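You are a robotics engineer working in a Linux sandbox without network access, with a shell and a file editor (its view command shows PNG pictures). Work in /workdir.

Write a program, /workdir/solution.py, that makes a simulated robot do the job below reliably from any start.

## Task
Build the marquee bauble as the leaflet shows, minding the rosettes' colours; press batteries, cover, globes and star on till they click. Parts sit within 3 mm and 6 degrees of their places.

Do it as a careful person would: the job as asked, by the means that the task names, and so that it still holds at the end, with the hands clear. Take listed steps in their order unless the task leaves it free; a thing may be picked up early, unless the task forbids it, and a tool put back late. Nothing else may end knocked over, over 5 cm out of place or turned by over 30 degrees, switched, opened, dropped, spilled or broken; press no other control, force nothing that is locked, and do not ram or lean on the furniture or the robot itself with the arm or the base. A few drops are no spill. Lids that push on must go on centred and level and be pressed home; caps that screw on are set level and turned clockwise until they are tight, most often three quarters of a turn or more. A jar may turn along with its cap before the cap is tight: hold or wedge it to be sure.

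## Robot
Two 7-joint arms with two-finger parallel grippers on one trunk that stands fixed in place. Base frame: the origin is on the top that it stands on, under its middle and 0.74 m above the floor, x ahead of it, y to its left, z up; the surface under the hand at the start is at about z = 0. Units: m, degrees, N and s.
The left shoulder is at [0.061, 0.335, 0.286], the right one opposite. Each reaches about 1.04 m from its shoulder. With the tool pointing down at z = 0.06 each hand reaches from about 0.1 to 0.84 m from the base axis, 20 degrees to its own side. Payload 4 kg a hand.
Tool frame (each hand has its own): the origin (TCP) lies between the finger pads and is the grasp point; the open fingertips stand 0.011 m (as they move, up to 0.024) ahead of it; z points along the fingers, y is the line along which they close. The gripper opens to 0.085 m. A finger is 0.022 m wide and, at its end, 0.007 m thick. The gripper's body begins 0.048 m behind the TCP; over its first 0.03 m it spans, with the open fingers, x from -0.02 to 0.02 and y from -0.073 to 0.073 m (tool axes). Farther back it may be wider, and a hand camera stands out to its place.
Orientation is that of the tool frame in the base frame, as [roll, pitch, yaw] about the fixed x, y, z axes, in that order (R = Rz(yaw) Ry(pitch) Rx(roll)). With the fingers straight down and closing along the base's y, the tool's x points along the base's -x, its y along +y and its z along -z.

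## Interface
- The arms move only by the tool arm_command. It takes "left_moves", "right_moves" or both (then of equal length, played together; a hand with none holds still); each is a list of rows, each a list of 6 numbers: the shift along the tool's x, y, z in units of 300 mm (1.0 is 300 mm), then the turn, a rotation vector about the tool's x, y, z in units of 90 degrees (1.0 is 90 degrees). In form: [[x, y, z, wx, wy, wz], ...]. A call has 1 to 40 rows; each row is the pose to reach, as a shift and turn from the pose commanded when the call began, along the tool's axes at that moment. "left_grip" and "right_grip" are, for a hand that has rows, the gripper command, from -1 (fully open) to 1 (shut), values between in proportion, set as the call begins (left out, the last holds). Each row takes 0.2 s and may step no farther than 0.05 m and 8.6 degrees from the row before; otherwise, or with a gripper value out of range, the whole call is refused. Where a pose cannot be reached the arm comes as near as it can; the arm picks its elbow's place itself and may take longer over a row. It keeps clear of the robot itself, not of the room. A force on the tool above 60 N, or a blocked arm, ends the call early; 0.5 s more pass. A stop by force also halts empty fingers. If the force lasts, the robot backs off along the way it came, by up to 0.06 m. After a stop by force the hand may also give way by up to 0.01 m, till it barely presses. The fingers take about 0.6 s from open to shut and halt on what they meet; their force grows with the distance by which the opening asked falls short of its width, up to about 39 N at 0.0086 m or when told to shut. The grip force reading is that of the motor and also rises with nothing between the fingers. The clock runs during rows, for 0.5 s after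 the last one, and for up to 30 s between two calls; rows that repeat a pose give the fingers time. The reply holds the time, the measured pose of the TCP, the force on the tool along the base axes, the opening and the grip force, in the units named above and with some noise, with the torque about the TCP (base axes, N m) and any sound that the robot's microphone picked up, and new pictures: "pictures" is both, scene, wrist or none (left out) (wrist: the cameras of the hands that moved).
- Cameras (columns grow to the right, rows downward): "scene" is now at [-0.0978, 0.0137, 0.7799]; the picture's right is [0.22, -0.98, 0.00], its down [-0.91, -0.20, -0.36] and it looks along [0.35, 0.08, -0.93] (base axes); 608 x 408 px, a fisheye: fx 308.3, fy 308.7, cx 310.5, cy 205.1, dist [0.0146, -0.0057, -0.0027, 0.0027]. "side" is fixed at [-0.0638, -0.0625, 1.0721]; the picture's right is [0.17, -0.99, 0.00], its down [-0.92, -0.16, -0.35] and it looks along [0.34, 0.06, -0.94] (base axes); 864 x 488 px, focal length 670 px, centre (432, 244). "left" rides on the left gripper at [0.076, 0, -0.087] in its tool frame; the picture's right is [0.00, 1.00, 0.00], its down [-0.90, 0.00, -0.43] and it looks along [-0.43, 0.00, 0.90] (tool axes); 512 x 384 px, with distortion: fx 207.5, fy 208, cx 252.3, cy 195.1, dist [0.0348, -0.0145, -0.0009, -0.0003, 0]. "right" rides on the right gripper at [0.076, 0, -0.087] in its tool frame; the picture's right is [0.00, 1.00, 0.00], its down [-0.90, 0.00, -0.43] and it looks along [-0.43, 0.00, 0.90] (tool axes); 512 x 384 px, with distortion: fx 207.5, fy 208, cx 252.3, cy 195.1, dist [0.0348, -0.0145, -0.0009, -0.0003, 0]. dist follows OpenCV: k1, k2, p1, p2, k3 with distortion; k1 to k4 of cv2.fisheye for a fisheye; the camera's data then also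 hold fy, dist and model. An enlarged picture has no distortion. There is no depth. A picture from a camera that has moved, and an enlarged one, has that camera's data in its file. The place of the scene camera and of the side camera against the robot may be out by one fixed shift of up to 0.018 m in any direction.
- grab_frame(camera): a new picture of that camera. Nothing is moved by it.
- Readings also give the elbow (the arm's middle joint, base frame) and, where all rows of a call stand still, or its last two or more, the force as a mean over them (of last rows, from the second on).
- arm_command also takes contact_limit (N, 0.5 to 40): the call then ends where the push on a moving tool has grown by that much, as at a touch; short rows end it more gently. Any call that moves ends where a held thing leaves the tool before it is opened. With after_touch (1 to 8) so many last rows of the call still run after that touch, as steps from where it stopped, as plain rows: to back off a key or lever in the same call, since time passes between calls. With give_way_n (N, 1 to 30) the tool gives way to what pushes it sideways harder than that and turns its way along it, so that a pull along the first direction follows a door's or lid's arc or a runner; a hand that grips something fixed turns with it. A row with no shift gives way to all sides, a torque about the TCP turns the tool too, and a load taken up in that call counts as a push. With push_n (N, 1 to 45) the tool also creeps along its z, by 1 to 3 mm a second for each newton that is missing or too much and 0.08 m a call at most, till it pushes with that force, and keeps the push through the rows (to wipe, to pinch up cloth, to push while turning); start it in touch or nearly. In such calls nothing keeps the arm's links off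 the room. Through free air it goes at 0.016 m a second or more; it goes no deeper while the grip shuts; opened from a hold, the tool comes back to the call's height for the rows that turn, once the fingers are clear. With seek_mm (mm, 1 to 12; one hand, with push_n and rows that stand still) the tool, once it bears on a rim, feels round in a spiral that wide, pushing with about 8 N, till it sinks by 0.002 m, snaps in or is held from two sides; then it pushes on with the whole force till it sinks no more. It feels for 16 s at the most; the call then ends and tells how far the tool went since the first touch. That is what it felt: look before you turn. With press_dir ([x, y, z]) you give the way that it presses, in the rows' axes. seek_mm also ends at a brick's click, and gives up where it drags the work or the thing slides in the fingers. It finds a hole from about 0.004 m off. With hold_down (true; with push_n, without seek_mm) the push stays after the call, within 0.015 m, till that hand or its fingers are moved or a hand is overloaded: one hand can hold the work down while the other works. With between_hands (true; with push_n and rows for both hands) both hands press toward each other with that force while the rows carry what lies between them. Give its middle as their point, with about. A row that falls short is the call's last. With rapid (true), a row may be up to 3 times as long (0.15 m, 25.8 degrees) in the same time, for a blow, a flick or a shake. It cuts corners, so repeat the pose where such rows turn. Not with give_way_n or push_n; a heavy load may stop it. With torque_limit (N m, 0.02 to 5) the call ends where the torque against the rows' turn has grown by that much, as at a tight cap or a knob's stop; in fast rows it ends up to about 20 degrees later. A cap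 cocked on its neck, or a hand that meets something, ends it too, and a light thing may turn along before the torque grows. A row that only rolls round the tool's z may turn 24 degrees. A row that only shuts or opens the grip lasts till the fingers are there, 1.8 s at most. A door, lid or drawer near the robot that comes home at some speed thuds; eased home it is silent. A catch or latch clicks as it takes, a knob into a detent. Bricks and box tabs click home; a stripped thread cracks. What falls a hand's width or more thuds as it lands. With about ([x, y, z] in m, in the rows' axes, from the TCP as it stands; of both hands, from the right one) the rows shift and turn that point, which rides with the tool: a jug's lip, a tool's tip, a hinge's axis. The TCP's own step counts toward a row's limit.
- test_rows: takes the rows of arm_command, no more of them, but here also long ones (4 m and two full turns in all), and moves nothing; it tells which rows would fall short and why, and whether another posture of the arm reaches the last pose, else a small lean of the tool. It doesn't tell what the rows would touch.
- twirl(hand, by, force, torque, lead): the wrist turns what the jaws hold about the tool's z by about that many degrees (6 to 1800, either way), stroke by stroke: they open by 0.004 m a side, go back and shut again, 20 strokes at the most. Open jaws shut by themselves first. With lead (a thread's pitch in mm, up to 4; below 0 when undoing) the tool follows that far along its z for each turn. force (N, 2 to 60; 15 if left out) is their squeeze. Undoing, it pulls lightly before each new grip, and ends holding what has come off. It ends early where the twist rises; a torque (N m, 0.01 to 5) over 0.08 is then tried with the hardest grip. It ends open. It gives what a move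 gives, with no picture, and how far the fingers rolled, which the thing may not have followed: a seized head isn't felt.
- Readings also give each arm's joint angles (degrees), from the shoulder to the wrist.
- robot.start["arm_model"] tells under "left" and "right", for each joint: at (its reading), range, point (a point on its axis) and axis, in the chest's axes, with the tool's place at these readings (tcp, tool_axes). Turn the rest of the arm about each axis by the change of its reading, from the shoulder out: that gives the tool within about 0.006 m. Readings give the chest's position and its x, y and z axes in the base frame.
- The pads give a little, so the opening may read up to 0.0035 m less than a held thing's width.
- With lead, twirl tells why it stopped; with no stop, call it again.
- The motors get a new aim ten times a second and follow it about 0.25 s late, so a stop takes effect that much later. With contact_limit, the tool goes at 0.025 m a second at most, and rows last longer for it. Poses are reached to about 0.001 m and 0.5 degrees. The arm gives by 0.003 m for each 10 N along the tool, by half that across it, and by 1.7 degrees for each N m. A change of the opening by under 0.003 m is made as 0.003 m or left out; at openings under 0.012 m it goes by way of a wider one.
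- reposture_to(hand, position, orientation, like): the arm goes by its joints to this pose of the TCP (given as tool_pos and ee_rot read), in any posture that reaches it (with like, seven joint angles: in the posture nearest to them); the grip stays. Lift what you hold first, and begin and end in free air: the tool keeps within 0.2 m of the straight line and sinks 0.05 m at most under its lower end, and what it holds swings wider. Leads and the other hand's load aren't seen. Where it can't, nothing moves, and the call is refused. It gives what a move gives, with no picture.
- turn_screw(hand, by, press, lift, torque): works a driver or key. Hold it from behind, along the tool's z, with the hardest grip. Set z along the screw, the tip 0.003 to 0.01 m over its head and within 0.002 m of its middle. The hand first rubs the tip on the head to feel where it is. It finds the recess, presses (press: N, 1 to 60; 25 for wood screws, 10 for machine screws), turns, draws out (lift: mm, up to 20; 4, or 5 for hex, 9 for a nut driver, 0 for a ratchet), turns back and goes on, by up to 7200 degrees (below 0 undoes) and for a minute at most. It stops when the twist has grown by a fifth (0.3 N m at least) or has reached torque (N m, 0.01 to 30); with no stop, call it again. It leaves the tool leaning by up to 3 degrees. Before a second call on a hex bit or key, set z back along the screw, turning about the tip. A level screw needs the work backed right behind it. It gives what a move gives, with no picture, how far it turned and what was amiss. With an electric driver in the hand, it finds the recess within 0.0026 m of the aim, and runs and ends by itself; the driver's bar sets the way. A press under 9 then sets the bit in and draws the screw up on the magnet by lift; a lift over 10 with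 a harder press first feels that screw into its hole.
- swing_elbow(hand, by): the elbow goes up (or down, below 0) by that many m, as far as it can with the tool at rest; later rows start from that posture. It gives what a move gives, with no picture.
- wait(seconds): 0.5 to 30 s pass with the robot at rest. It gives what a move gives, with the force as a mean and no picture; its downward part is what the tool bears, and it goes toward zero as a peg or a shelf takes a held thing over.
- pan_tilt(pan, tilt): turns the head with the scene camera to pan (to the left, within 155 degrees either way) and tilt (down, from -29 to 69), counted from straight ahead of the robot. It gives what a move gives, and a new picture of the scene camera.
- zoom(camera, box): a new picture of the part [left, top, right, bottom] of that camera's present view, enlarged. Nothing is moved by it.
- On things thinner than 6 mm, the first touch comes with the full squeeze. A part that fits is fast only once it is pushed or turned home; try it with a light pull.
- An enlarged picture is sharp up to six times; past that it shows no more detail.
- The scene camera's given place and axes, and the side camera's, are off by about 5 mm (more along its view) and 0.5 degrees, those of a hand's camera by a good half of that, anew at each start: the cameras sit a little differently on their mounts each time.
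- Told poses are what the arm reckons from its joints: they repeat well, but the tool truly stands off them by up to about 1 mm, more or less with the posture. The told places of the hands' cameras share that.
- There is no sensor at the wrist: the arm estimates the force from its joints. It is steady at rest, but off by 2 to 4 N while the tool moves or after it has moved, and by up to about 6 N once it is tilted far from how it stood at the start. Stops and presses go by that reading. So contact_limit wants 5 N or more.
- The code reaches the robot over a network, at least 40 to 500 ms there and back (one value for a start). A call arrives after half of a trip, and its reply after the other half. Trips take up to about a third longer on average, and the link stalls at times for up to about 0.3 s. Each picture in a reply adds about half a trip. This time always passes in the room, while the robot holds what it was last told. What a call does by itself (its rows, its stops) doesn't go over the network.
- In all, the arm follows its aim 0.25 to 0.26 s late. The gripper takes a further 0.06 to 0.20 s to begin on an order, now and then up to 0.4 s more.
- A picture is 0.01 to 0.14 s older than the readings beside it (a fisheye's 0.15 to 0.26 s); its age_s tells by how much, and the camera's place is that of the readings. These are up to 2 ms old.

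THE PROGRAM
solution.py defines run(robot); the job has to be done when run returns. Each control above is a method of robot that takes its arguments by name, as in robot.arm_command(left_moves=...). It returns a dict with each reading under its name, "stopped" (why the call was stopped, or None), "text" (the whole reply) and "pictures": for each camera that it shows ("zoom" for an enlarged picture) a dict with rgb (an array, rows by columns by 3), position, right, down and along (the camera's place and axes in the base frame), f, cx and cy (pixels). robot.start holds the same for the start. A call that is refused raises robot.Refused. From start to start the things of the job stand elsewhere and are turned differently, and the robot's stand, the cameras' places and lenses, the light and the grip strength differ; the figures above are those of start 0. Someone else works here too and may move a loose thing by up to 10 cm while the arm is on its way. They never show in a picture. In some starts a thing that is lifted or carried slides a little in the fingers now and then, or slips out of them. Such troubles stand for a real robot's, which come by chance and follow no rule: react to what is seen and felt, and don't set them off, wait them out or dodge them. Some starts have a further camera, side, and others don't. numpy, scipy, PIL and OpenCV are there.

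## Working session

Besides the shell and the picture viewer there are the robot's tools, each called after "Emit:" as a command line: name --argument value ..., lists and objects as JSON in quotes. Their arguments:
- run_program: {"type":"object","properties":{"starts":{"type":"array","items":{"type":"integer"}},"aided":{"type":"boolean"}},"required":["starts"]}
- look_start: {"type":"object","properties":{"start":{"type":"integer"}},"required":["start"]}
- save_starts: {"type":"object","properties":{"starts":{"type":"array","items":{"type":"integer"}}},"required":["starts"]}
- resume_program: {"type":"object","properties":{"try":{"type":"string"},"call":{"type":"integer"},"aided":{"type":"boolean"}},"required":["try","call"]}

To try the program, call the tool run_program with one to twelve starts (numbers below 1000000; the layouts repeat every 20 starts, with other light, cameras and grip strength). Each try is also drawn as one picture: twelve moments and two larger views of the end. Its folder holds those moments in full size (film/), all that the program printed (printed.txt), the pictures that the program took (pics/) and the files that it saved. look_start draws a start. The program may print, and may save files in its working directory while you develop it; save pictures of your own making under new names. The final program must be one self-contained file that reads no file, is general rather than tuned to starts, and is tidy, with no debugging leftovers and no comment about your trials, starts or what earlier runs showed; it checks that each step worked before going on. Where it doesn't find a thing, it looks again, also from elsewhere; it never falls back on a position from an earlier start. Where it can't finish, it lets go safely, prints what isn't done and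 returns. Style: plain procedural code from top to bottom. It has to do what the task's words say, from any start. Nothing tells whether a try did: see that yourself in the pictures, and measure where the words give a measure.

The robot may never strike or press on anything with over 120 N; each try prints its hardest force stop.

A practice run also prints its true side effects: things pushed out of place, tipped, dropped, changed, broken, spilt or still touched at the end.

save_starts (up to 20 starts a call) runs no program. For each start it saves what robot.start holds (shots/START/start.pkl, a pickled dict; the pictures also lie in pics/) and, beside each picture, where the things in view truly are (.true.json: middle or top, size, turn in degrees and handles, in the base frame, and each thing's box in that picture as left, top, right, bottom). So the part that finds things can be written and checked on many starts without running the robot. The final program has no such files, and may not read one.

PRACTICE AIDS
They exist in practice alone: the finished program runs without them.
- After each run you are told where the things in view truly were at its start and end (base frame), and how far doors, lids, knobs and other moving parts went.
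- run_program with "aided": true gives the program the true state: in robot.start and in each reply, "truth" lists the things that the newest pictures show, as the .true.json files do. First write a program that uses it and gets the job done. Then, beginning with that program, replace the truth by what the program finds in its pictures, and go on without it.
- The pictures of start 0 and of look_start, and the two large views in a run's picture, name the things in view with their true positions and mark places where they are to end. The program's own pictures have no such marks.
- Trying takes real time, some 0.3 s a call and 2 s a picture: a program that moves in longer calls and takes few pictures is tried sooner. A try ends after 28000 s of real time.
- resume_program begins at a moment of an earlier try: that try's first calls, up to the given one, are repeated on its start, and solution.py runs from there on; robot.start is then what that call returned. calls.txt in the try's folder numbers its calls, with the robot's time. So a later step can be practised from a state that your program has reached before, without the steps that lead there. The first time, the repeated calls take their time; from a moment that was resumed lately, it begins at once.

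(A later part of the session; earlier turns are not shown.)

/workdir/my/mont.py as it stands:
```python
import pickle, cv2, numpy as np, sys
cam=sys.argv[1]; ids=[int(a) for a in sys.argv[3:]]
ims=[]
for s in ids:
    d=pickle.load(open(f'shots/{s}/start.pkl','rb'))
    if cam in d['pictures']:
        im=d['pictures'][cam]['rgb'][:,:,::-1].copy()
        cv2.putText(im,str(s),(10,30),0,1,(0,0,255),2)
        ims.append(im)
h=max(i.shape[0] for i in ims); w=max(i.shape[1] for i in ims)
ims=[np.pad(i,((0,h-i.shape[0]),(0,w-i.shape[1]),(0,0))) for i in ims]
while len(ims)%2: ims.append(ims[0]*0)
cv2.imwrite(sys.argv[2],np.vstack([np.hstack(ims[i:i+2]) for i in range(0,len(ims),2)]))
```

View /workdir/my/m1.png

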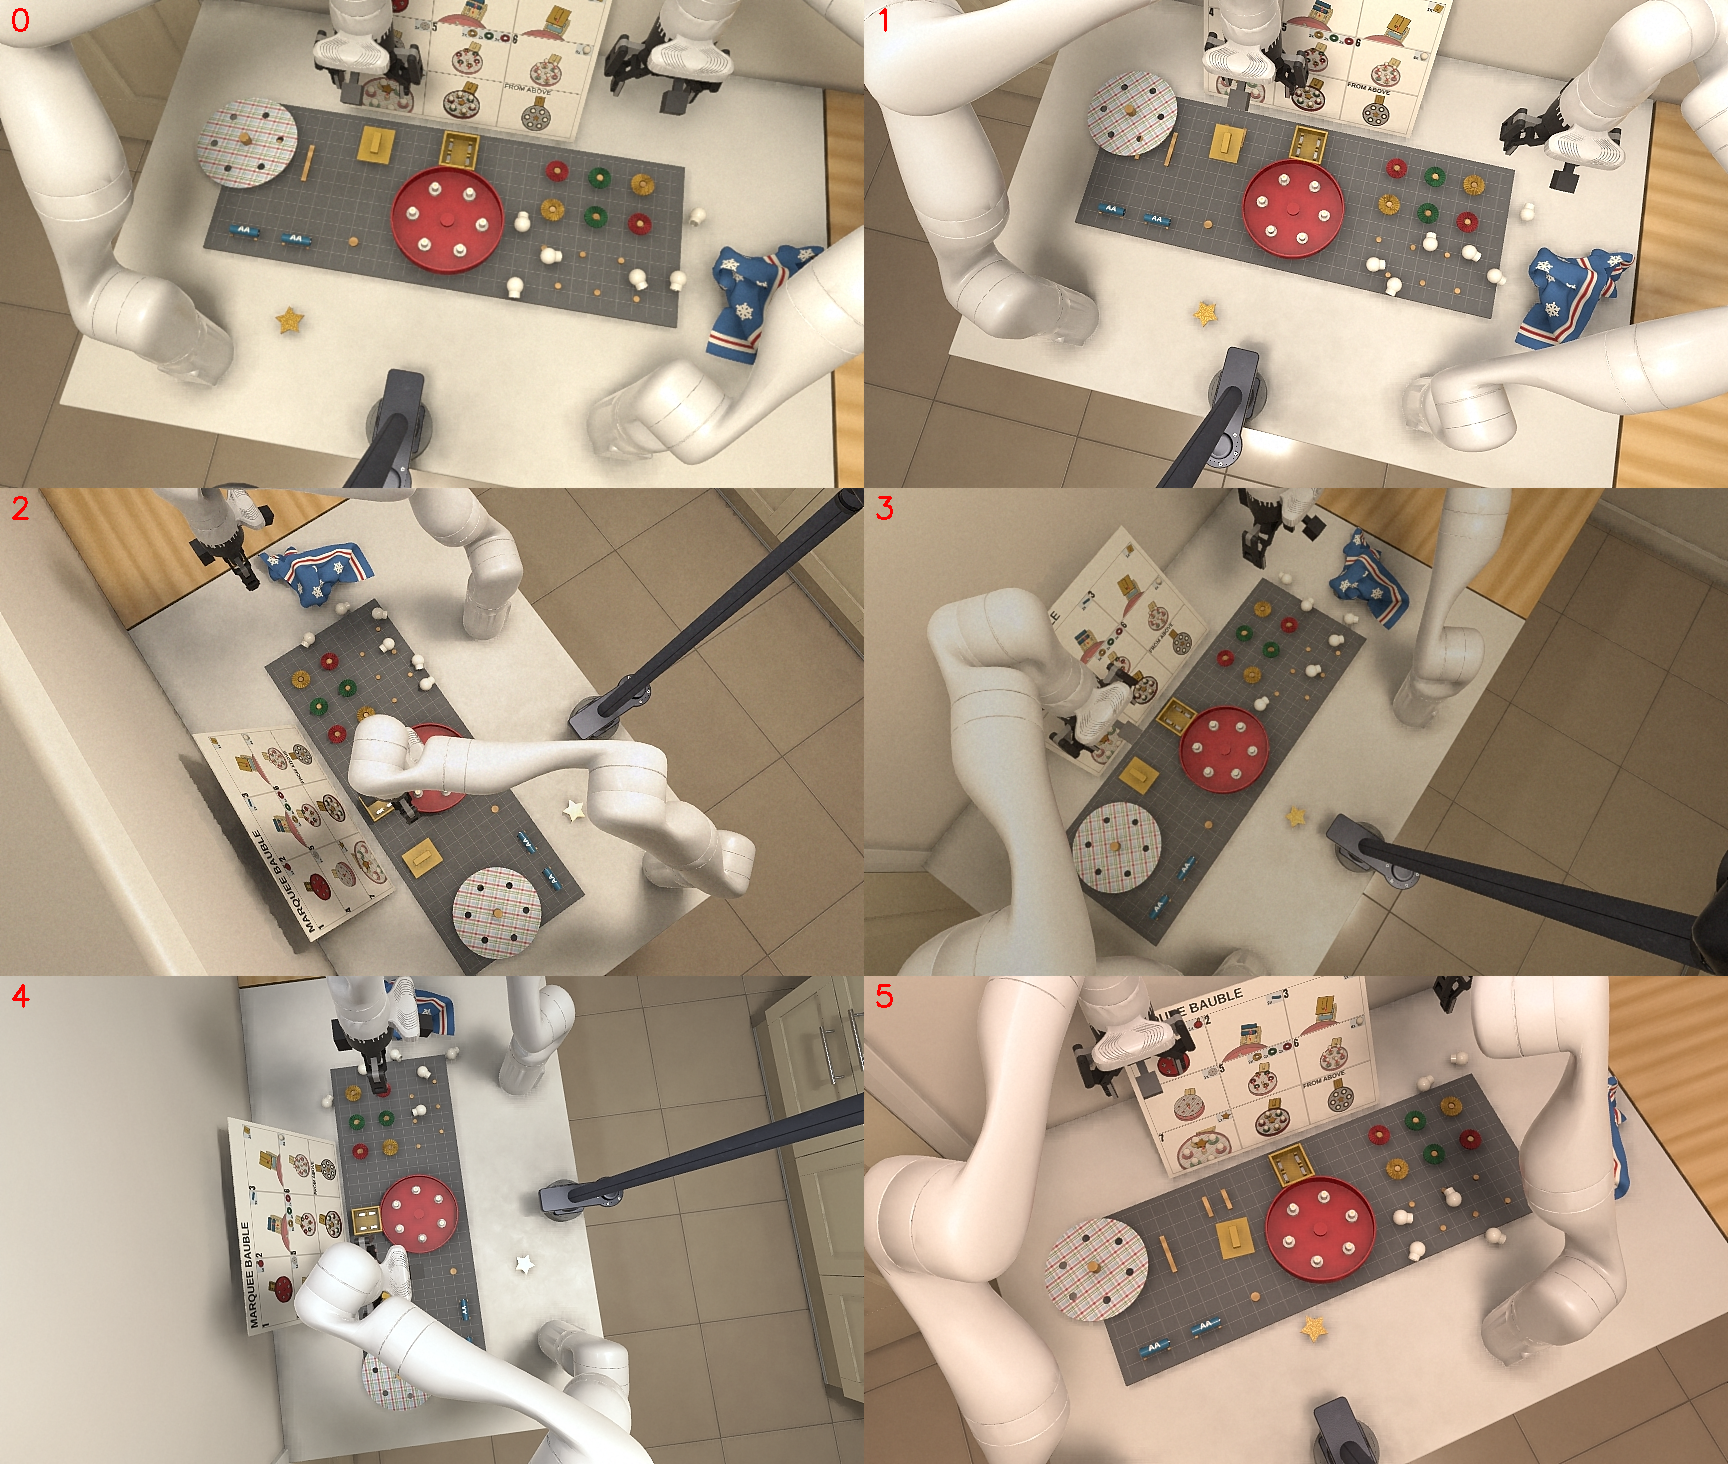

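```bash
cd /workdir; python3 my/mont.py side my/m3.png 12 13 14 15 16 17; python3 - <<'E'
import json,glob
for s in range(20):
    seen={}
    for c in ['side','scene','left','right']:
        for t in json.load(open(f'shots/{s}/pics/000_{c}.true.json'))['things']:
            seen[(t['name'],tuple(t['centre']))]=t
    print('--',s)
    for k in sorted(seen):
        t=seen[k]
        if s<3 or t['name'] not in ('paper rosette',): print('  ',t['name'][:14],t['centre'],t['yaw'],t['tilt'],end=';')
    print()
E
```

```text
-- 0
   battery [0.273, 0.23, 0.013] -90.0 9;   battery [0.273, 0.32, 0.013] -90.0 9;   glitter star [0.136, 0.206, 0.007] -148.0 0;   light globe [0.252, -0.144, 0.019] -176.0 77;   light globe [0.302, -0.343, 0.019] -144.0 77;   light globe [0.311, -0.408, 0.019] 171.0 77;   light globe [0.316, -0.195, 0.019] -78.0 77;   light globe [0.368, -0.142, 0.019] 1.0 77;   light globe [0.435, -0.438, 0.013] -112.0 94;   paper rosette [0.402, -0.34, 0.016] -90.0 0;   paper rosette [0.402, -0.265, 0.016] -90.0 0;   paper rosette [0.402, -0.19, 0.016] -90.0 0;   paper rosette [0.477, -0.34, 0.016] -90.0 0;   paper rosette [0.477, -0.265, 0.016] -90.0 0;   paper rosette [0.477, -0.19, 0.016] -90.0 0;   plaid insert [0.44, 0.363, 0.019] -140.0 5;
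-- 1
   battery [0.273, 0.23, 0.013] -90.0 9;   battery [0.273, 0.32, 0.013] -90.0 9;   glitter star [0.125, 0.093, 0.007] -122.0 0;   light globe [0.25, -0.228, 0.018] 99.0 80;   light globe [0.282, -0.187, 0.018] -10.0 80;   light globe [0.31, -0.408, 0.018] -166.0 75;   light globe [0.344, -0.355, 0.018] -39.0 80;   light globe [0.346, -0.279, 0.018] -65.0 80;   light globe [0.447, -0.448, 0.013] -94.0 94;   paper rosette [0.402, -0.34, 0.016] -90.0 0;   paper rosette [0.402, -0.265, 0.016] -90.0 0;   paper rosette [0.402, -0.19, 0.016] -90.0 0;   paper rosette [0.477, -0.34, 0.016] -90.0 0;   paper rosette [0.477, -0.265, 0.016] -90.0 0;   paper rosette [0.477, -0.19, 0.016] -90.0 0;   plaid insert [0.473, 0.342, 0.021] 92.0 5;
-- 2
   battery [0.273, 0.13, 0.013] -90.0 9;   battery [0.273, 0.22, 0.013] -90.0 9;   glitter star [0.147, 0.132, 0.007] 96.0 0;   light globe [0.24, -0.327, 0.019] 68.0 77;   light globe [0.249, -0.471, 0.019] 142.0 77;   light globe [0.252, -0.274, 0.019] -174.0 77;   light globe [0.275, -0.399, 0.019] 3.0 77;   light globe [0.31, -0.532, 0.012] -97.0 80;   light globe [0.415, -0.509, 0.019] 22.0 77;   paper rosette [0.402, -0.44, 0.016] -90.0 0;   paper rosette [0.402, -0.365, 0.016] -90.0 0;   paper rosette [0.402, -0.29, 0.016] -90.0 0;   paper rosette [0.477, -0.44, 0.016] -90.0 0;   paper rosette [0.477, -0.365, 0.016] -90.0 0;   paper rosette [0.477, -0.29, 0.016] -90.0 0;   plaid insert [0.407, 0.211, 0.023] -90.0 5;
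-- 3
   battery [0.273, 0.23, 0.013] -90.0 9;   battery [0.273, 0.32, 0.013] -90.0 9;   glitter star [0.143, 0.018, 0.007] 158.0 0;   light globe [0.29, -0.365, 0.018] 161.0 80;   light globe [0.292, -0.433, 0.012] -84.0 80;   light globe [0.293, -0.273, 0.018] -57.0 80;   light globe [0.345, -0.143, 0.018] -169.0 80;   light globe [0.395, -0.405, 0.018] -151.0 77;   light globe [0.479, -0.439, 0.012] -102.0 80;   plaid insert [0.417, 0.275, 0.024] -90.0 0;
-- 4
   battery [0.273, 0.23, 0.013] -90.0 9;   battery [0.273, 0.32, 0.013] -90.0 9;   glitter star [0.115, 0.139, 0.007] -140.0 0;   light globe [0.215, -0.412, 0.012] 148.0 80;   light globe [0.294, -0.369, 0.018] -154.0 80;   light globe [0.317, -0.272, 0.018] -57.0 80;   light globe [0.359, -0.426, 0.013] -119.0 98;   light globe [0.442, -0.398, 0.018] -108.0 80;   light globe [0.545, -0.328, 0.013] -26.0 94;   plaid insert [0.446, 0.359, 0.019] 46.0 5;
-- 5
   battery [0.273, 0.13, 0.013] -90.0 9;   battery [0.273, 0.22, 0.013] -90.0 9;   glitter star [0.196, -0.036, 0.007] 136.0 0;   light globe [0.22, -0.39, 0.012] 158.0 80;   light globe [0.249, -0.251, 0.018] -161.0 80;   light globe [0.311, -0.354, 0.019] -1.0 89;   light globe [0.314, -0.255, 0.018] -49.0 80;   light globe [0.542, -0.418, 0.012] 18.0 92;   light globe [0.566, -0.506, 0.012] -50.0 80;   plaid insert [0.442, 0.269, 0.018] 60.0 5;
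-- 6
   battery [0.273, 0.28, 0.013] -90.0 9;   battery [0.273, 0.37, 0.013] -90.0 9;   glitter star [0.166, 0.158, 0.007] 10.0 0;   light globe [0.216, -0.127, 0.012] 161.0 80;   light globe [0.217, -0.262, 0.012] 167.0 80;   light globe [0.291, -0.382, 0.012] -51.0 80;   light globe [0.331, -0.279, 0.019] -1.0 77;   light globe [0.431, -0.356, 0.018] -68.0 74;   light globe [0.575, -0.221, 0.012] -31.0 80;   plaid insert [0.449, 0.4, 0.02] 178.0 5;
-- 7
   battery [0.273, 0.33, 0.013] -90.0 9;   battery [0.273, 0.42, 0.013] -90.0 9;   glitter star [0.332, 0.322, 0.013] 49.0 0;   light globe [0.223, 0.046, 0.014] 163.0 98;   light globe [0.251, -0.066, 0.018] 91.0 80;   light globe [0.268, -0.272, 0.018] 103.0 80;   light globe [0.268, -0.159, 0.018] 47.0 80;   light globe [0.324, -0.124, 0.018] 18.0 80;   light globe [0.336, -0.299, 0.018] -67.0 80;   plaid insert [0.407, 0.486, 0.018] -2.0 4;
-- 8
   battery [0.273, 0.23, 0.013] -90.0 9;   battery [0.273, 0.32, 0.013] -90.0 9;   glitter star [0.183, 0.099, 0.007] -112.0 0;   light globe [0.246, -0.369, 0.018] -141.0 79;   light globe [0.259, -0.16, 0.018] 123.0 80;   light globe [0.315, -0.16, 0.018] 115.0 80;   light globe [0.353, -0.268, 0.018] -59.0 80;   light globe [0.388, -0.411, 0.018] -98.0 75;   light globe [0.541, -0.398, 0.012] -16.0 89;   plaid insert [0.446, 0.354, 0.019] 67.0 5;
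-- 9
   battery [0.273, 0.23, 0.013] -90.0 9;   battery [0.273, 0.32, 0.013] -90.0 9;   glitter star [0.315, 0.166, 0.013] 77.0 0;   light globe [0.218, -0.337, 0.012] -149.0 80;   light globe [0.236, -0.263, 0.018] -161.0 74;   light globe [0.35, -0.321, 0.018] 146.0 80;   light globe [0.353, -0.143, 0.018] 67.0 80;   light globe [0.374, -0.408, 0.018] -88.0 80;   light globe [0.484, -0.451, 0.012] -137.0 80;   plaid insert [0.481, 0.336, 0.021] 97.0 5;
-- 10
   battery [0.273, 0.23, 0.013] -90.0 9;   battery [0.273, 0.32, 0.013] -90.0 9;   glitter star [0.12, -0.006, 0.007] -35.0 0;   light globe [0.203, -0.083, 0.012] -122.0 80;   light globe [0.216, -0.22, 0.013] 172.0 94;   light globe [0.224, -0.4, 0.014] -172.0 98;   light globe [0.297, -0.371, 0.019] -77.0 77;   light globe [0.316, -0.298, 0.019] -145.0 77;   light globe [0.418, -0.43, 0.013] -79.0 94;   plaid insert [0.477, 0.34, 0.021] 66.0 5;
-- 11
   battery [0.273, 0.18, 0.013] -90.0 9;   battery [0.273, 0.27, 0.013] -90.0 9;   glitter star [0.238, 0.07, 0.013] -170.0 0;   light globe [0.215, -0.349, 0.012] 151.0 80;   light globe [0.287, -0.471, 0.017] -90.0 56;   light globe [0.293, -0.206, 0.019] 106.0 77;   light globe [0.35, -0.312, 0.019] 157.0 77;   light globe [0.434, -0.499, 0.012] -63.0 80;   light globe [0.503, -0.458, 0.019] -24.0 77;   plaid insert [0.411, 0.279, 0.022] -165.0 5;
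-- 12
   battery [0.273, 0.23, 0.013] -90.0 9;   battery [0.273, 0.32, 0.013] -90.0 9;   glitter star [0.14, 0.032, 0.007] -130.0 0;   light globe [0.224, -0.361, 0.014] 149.0 98;   light globe [0.239, -0.227, 0.019] -105.0 77;   light globe [0.291, -0.157, 0.019] 120.0 77;   light globe [0.349, -0.142, 0.019] -175.0 77;   light globe [0.374, -0.396, 0.019] -108.0 77;   light globe [0.549, -0.329, 0.012] -81.0 80;   plaid insert [0.456, 0.325, 0.022] 89.0 5;
-- 13
   battery [0.273, 0.23, 0.013] -90.0 9;   battery [0.273, 0.32, 0.013] -90.0 9;   glitter star [0.355, 0.131, 0.013] 177.0 0;   light globe [0.24, -0.375, 0.019] 3.0 77;   light globe [0.258, -0.151, 0.019] 163.0 77;   light globe [0.29, -0.389, 0.019] 129.0 77;   light globe [0.312, -0.327, 0.019] -155.0 77;   light globe [0.322, -0.143, 0.019] 126.0 77;   light globe [0.509, -0.44, 0.012] -62.0 80;   plaid insert [0.388, 0.393, 0.017] 179.0 4;
-- 14
   battery [0.273, 0.23, 0.013] -90.0 9;   battery [0.273, 0.32, 0.013] -90.0 9;   glitter star [0.158, 0.034, 0.007] -117.0 0;   light globe [0.223, -0.292, 0.012] 170.0 79;   light globe [0.223, -0.211, 0.012] 156.0 79;   light globe [0.246, -0.399, 0.019] 156.0 76;   light globe [0.257, -0.134, 0.018] 61.0 80;   light globe [0.303, -0.409, 0.018] -74.0 80;   light globe [0.325, -0.267, 0.018] -144.0 80;   plaid insert [0.445, 0.328, 0.022] -87.0 5;
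-- 15
   battery [0.273, 0.33, 0.013] -90.0 9;   battery [0.273, 0.42, 0.013] -90.0 9;   glitter star [0.172, 0.368, 0.007] -148.0 0;   light globe [0.218, 0.028, 0.012] 131.0 80;   light globe [0.274, -0.284, 0.018] 101.0 80;   light globe [0.278, -0.212, 0.018] 17.0 80;   light globe [0.345, -0.075, 0.018] -174.0 80;   light globe [0.351, -0.273, 0.018] -18.0 80;   light globe [0.541, -0.282, 0.013] -40.0 100;   plaid insert [0.418, 0.447, 0.02] 170.0 5;
-- 16
   battery [0.273, 0.13, 0.013] -90.0 9;   battery [0.273, 0.22, 0.013] -90.0 9;   glitter star [0.22, 0.126, 0.009] 87.0 15;   light globe [0.25, -0.332, 0.019] 14.0 77;   light globe [0.295, -0.24, 0.019] 82.0 77;   light globe [0.348, -0.416, 0.019] -127.0 77;   light globe [0.373, -0.503, 0.019] 22.0 77;   light globe [0.528, -0.48, 0.019] -112.0 77;   light globe [0.542, -0.406, 0.013] -57.0 101;   plaid insert [0.436, 0.245, 0.02] -115.0 5;
-- 17
   battery [0.273, 0.23, 0.013] -90.0 9;   battery [0.273, 0.32, 0.013] -90.0 9;   glitter star [0.09, 0.088, 0.007] 165.0 0;   light globe [0.219, -0.259, 0.012] 161.0 80;   light globe [0.268, -0.401, 0.018] -34.0 79;   light globe [0.333, -0.391, 0.018] 6.0 80;   light globe [0.346, -0.234, 0.019] -15.0 94;   light globe [0.428, -0.399, 0.018] -43.0 80;   light globe [0.542, -0.333, 0.013] -31.0 98;   plaid insert [0.464, 0.336, 0.021] 177.0 5;
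-- 18
   battery [0.273, 0.23, 0.013] -90.0 9;   battery [0.273, 0.32, 0.013] -90.0 9;   glitter star [0.124, 0.227, 0.007] -88.0 0;   light globe [0.246, -0.316, 0.019] 121.0 77;   light globe [0.264, -0.164, 0.019] -25.0 77;   light globe [0.266, -0.448, 0.012] -90.0 80;   light globe [0.329, -0.454, 0.013] -60.0 76;   light globe [0.403, -0.432, 0.013] -131.0 94;   light globe [0.526, -0.289, 0.019] 111.0 77;   plaid insert [0.474, 0.349, 0.02] -14.0 5;
-- 19
   battery [0.273, 0.23, 0.013] -90.0 9;   battery [0.273, 0.32, 0.013] -90.0 9;   glitter star [0.252, 0.131, 0.013] -113.0 0;   light globe [0.251, -0.255, 0.019] -25.0 77;   light globe [0.281, -0.457, 0.012] -84.0 80;   light globe [0.298, -0.284, 0.019] 176.0 77;   light globe [0.302, -0.15, 0.019] -166.0 77;   light globe [0.438, -0.405, 0.019] 109.0 77;   light globe [0.52, -0.394, 0.019] -141.0 77;   plaid insert [0.444, 0.371, 0.018] -84.0 5;
```

View /workdir/my/m2.png

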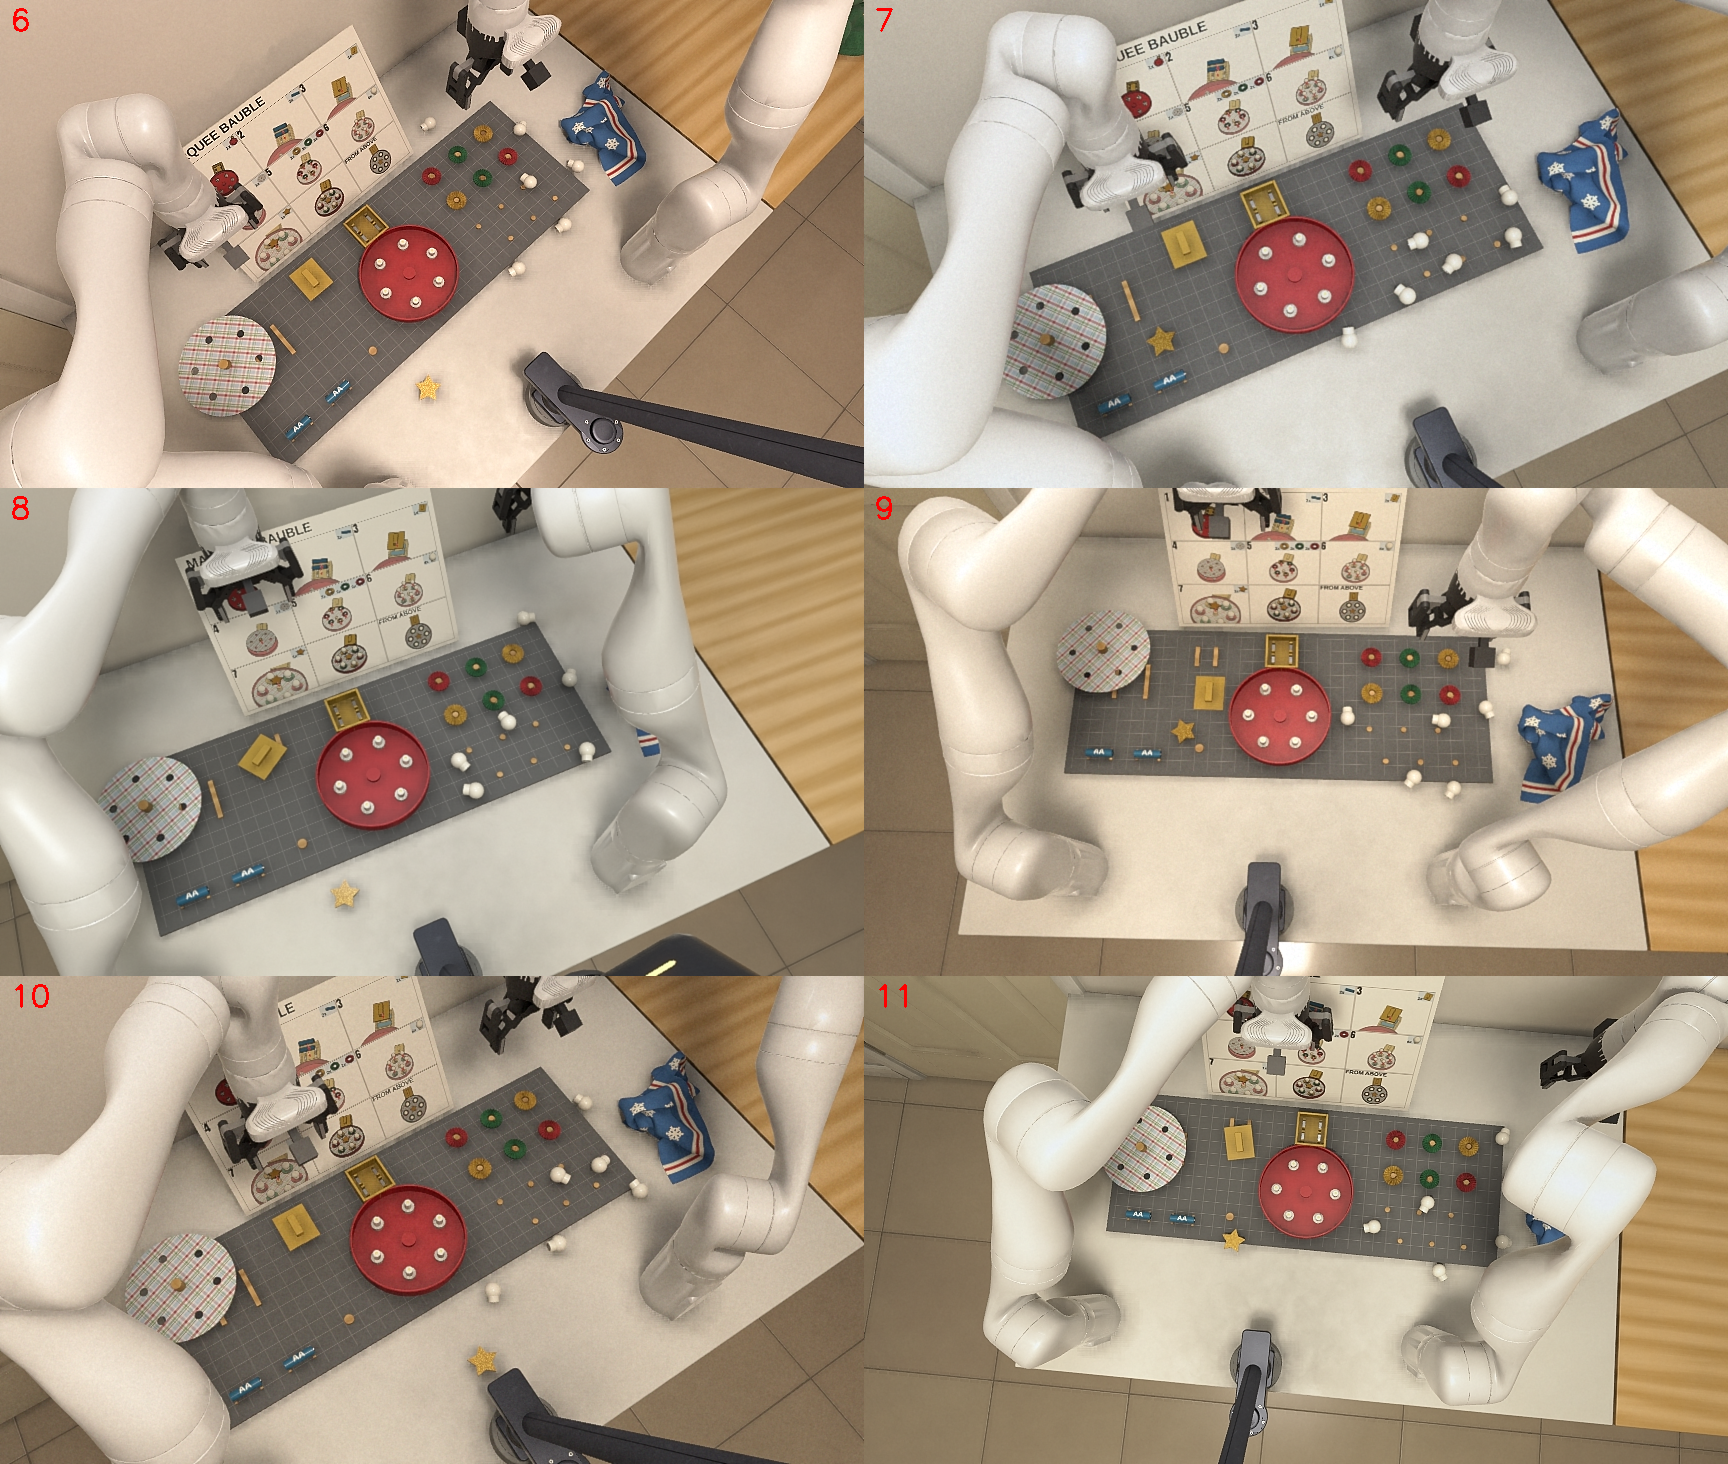

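View /workdir/my/m3.png

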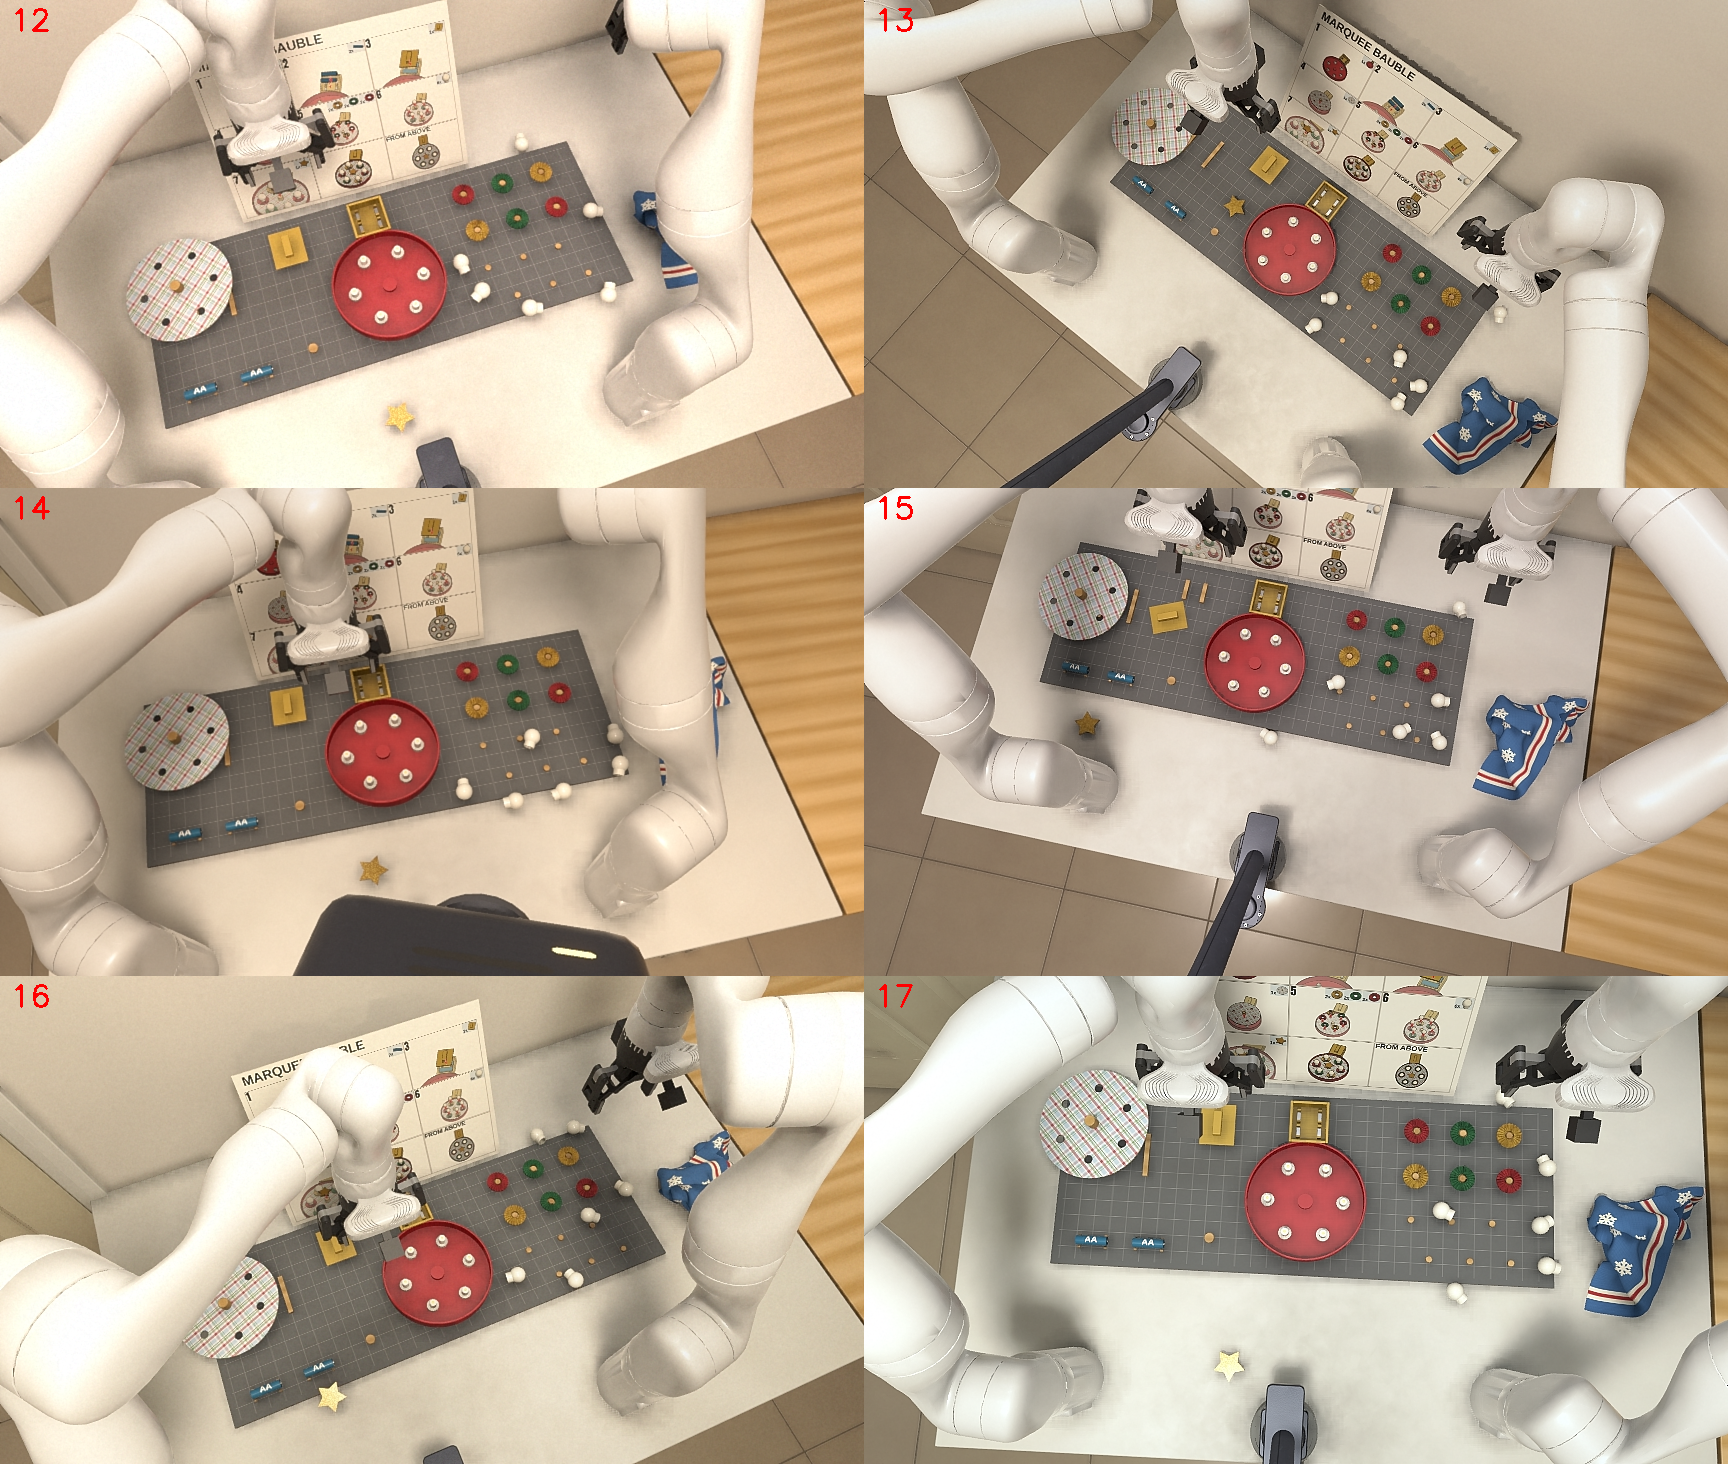

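```bash
cd /workdir; cat > my/base.py <<'E'
import numpy as np, cv2, pickle
from scipy.spatial.transform import Rotation as Rot

S = {}
def pose(r, h):
    return np.array(r[h+'_tool_pos']), Rot.from_euler('xyz', r[h+'_ee_rot'], degrees=True).as_matrix()
def down(yaw=0, pitch=0):
    # yaw 0: camera towards the robot
    return Rot.from_euler('z', yaw, degrees=True).as_matrix() @ Rot.from_euler('y', pitch, degrees=True).as_matrix() @ np.diag([-1., 1, -1])
def rows_to(h, p, R, step=0.04, ang=8.0):
    p0, R0 = S[h]
    d = R0.T @ (np.array(p) - p0); w = Rot.from_matrix(R0.T @ R).as_rotvec(degrees=True)
    n = int(max(1, np.ceil(np.linalg.norm(d)/step), np.ceil(np.linalg.norm(w)/ang)))
    return [list(map(float, np.r_[d*k/n/0.3, w*k/n/90])) for k in range(1, n+1)]
def go(robot, h, p, R, step=0.04, **kw):
    rows = rows_to(h, p, R, step)
    r = robot.arm_command(**{h+'_moves': rows}, **kw)
    S[h] = (np.array(p, float), R)
    if r['stopped']:
        S[h] = pose(r, h)
    q, Q = pose(r, h)
    print(h, np.round(p,4), '->', q, r[h+'_ee_rot'], 'F', r[h+'_ft_force'], 'open', r[h+'_opening'], r[h+'_grasp_force'], r['stopped'], 't', r['time_s'])
    return r
def save(name, pic):
    cv2.imwrite(name+'.png', pic['rgb'][:, :, ::-1]); pickle.dump(pic, open(name+'.pkl', 'wb'))
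def init(robot):
    for h in ('left', 'right'): S[h] = pose(robot.start, h)
E
cat my/base.py > solution.py; cat >> solution.py <<'E'
def run(robot):
    init(robot)
    go(robot,'left',[0.40,0.30,0.25],down())
    r=go(robot,'right',[0.45,-0.0,0.22],down(0,-25),pictures='both')
    print(r['text']); print(r.keys())
    save('a_right',r['pictures']['right'])
    r=robot.zoom(camera='right',box=[100,0,412,234]); print(r['text']); print({k:(v if k!='rgb' else v.shape) for k,v in r['pictures']['zoom'].items()})
    save('a_z',r['pictures']['zoom'])
    go(robot,'right',[0.40,-0.35,0.25],down())
    r=robot.pan_tilt(pan=5,tilt=45); save('b_scene',r['pictures']['scene'])
    r=robot.zoom(camera='scene',box=[220,130,400,260]); save('b_z',r['pictures']['zoom'])
    print(r['text']); print({k:(v if k!='rgb' else v.shape) for k,v in r['pictures']['zoom'].items()})
    r=robot.zoom(camera='side',box=[340,0,620,160]); save('c_z',r['pictures']['zoom'])
    print(r['text']); print({k:(v if k!='rgb' else v.shape) for k,v in r['pictures']['zoom'].items()})
E
```

```text
(no output)
```

Emit:
run_program --starts '[0]'

```text
start 0: the program ran to its end; ended at 9 s after 7 calls; force stops 0; side effects: none; picture: runs/002_start0/film.png
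truly, at the start (base frame, m): plaid insert middle [0.44, 0.363, 0.019], turned -140.0 degrees; paper rosette middle [0.477, -0.19, 0.016], turned -90.0 degrees; paper rosette middle [0.402, -0.265, 0.016], turned -90.0 degrees; paper rosette middle [0.477, -0.34, 0.016], turned -90.0 degrees; paper rosette middle [0.402, -0.34, 0.016], turned -90.0 degrees; paper rosette middle [0.477, -0.265, 0.016], turned -90.0 degrees; paper rosette middle [0.402, -0.19, 0.016], turned -90.0 degrees; light globe middle [0.368, -0.142, 0.019], turned 1.0 degrees; light globe middle [0.435, -0.438, 0.013], turned -112.0 degrees; light globe middle [0.252, -0.144, 0.019], turned -176.0 degrees; light globe middle [0.311, -0.408, 0.019], turned 171.0 degrees; light globe middle [0.302, -0.343, 0.019], turned -144.0 degrees; light globe middle [0.316, -0.195, 0.019], turned -78.0 degrees; glitter star middle [0.136, 0.206, 0.007], turned -148.0 degrees; battery middle [0.273, 0.32, 0.013], turned -90.0 degrees; battery middle [0.273, 0.23, 0.013], turned -90.0 degrees
truly, at the end (base frame, m): plaid insert middle [0.44, 0.363, 0.019], turned -140.0 degrees; paper rosette middle [0.477, -0.19, 0.016], turned -90.0 degrees; paper rosette middle [0.402, -0.265, 0.016], turned -90.0 degrees; paper rosette middle [0.477, -0.34, 0.016], turned -90.0 degrees; paper rosette middle [0.402, -0.34, 0.016], turned -90.0 degrees; paper rosette middle [0.477, -0.265, 0.016], turned -90.0 degrees; paper rosette middle [0.402, -0.19, 0.016], turned -90.0 degrees; light globe middle [0.368, -0.142, 0.019], turned 1.0 degrees; light globe middle [0.435, -0.438, 0.013], turned -112.0 degrees; light globe middle [0.252, -0.144, 0.019], turned -176.0 degrees; light globe middle [0.311, -0.408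, 0.019], turned 171.0 degrees; light globe middle [0.302, -0.343, 0.019], turned -144.0 degrees; light globe middle [0.316, -0.195, 0.019], turned -78.0 degrees; glitter star middle [0.136, 0.206, 0.007], turned -148.0 degrees; battery middle [0.273, 0.32, 0.013], turned -90.0 degrees; battery middle [0.273, 0.23, 0.013], turned -90.0 degrees
left [0.4  0.3  0.25] -> [0.3999 0.3001 0.2502] [-179.8, 0.1, -180.0] F [-0.3, -1.2, -1.1] open 0.0852 0.1 None t 1.7
right [ 0.45 -0.    0.22] -> [0.4499 0.0006 0.2202] [-179.8, 24.9, 179.8] F [0.4, -0.4, 0.2] open 0.0852 0.1 None t 3.8
time_s: 3.8
left_tool_pos: [0.3999, 0.2999, 0.2501]
left_ee_rot: [180.0, 0.0, -180.0]
left_ft_force: [-0.1, -1.1, -1.1]
left_ft_torque: [0.16, 0.17, 0.21]
left_opening: 0.0852
left_grasp_force: 0.0
left_joint angles: [-20.7, 10.3, -29.8, 107.9, 5.7, 63.3, 168.7]
left_elbow: [0.1259, 0.361, 0.7]
right_tool_pos: [0.4499, 0.0006, 0.2202]
right_ee_rot: [-179.8, 24.9, 179.8]
right_ft_force: [0.4, -0.4, 0.2]
right_ft_torque: [0.13, 0.13, -0.14]
right_opening: 0.0852
right_grasp_force: 0.1
right_joint angles: [13.8, 35.0, -59.2, 99.9, 60.8, 64.5, 84.3]
right_elbow: [0.2922, -0.2819, 0.6327]
right joints allow a turn about the tool's z of: [360.0, -100.0]
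chest position: [0.0, 0.0, 0.286]
chest axes: [[1.0, 0.0, 0.0], [0.0, 1.0, 0.0], [0.0, 0.0, 1.0]]
head pan, tilt: [12.4, 68.8]
dict_keys(['stopped', 'text', 'time_s', 'left_tool_pos', 'left_ee_rot', 'left_ft_force', 'left_ft_torque', 'left_opening', 'left_grasp_force', 'left_joint angles', 'left_elbow', 'right_tool_pos', 'right_ee_rot', 'right_ft_force', 'right_ft_torque', 'right_opening', 'right_grasp_force', 'right_joint angles', 'right_elbow', "right joints allow a turn about the tool's z of", 'chest position', 'chest axes', 'head pan, tilt', 'pictures'])
1.67 times; it has an f, cx and cy of its own
{'position': array([0.3433, 0.0006, 0.2657]), 'right': array([0.0023, 1.    , 0.    ]), 'down': array([ 0.6374, -0.0015,  0.7704]), 'along': array([ 0.7704, -0.0018, -0.6375]), 'f': 345.6, 'cx': 249.8, 'cy': 318.3, 'age_s': 0.048, 'rgb': (384, 512, 3)}
right [ 0.4  -0.35  0.25] -> [ 0.3992 -0.3499  0.2501] [179.9, 0.0, -179.8] F [-0.5, 0.1, 0.4] open 0.0852 0.1 None t 7.0
3.22 times; it has an f, cx and cy of its own
{'position': array([-0.0638,  0.0084,  0.8136]), 'right': array([ 0.0876, -0.9962,  0.    ]), 'down': array([-0.7049, -0.062 , -0.7066]), 'along': array([ 0.7039,  0.0619, -0.7076]), 'f': 993.3, 'cx': 305.6, 'cy': 338.6, 'age_s': 0.168, 'rgb': (608, 608, 3)}
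3.05 times; it has an f, cx and cy of its own
{'position': array([-0.0638, -0.0625,  1.0721]), 'right': array([ 0.1707, -0.9853,  0.    ]), 'down': array([-0.9247, -0.1601, -0.3455]), 'along': array([ 0.3404,  0.059 , -0.9384]), 'f': 2044.7, 'cx': 285.6, 'cy': 744.2, 'age_s': 0.055, 'rgb': (488, 864, 3)}
```

```bash
cd /workdir; ls -R runs; cat runs/002_start0/calls.txt | cut -c1-300
```

```text
runs:
002_start0

runs/002_start0:
a_right.pkl
a_right.png
a_z.pkl
a_z.png
b_scene.pkl
b_scene.png
b_z.pkl
b_z.png
c_z.pkl
c_z.png
calls.txt
film
film.png
pics
printed.txt
solution.py

runs/002_start0/film:
00_0s.png
01_0s.png
02_4s.png
03_4s.png
04_4s.png
05_4s.png
06_9s.png
07_9s.png
08_9s.png
09_9s.png
10_9s.png
11_9s.png

runs/002_start0/pics:
000_left.json
000_left.png
000_right.json
000_right.png
000_scene.json
000_scene.png
000_side.json
000_side.png
002_right.json
002_right.png
002_scene.json
002_scene.png
003_zoom.json
003_zoom.png
005_scene.json
005_scene.png
006_zoom.json
006_zoom.png
007_zoom.json
007_zoom.png
1 1.7 s arm_command
2 3.8 s arm_command
3 4.2 s zoom
4 7.0 s arm_command
5 8.6 s pan_tilt
6 8.9 s zoom
7 9.2 s zoom
```

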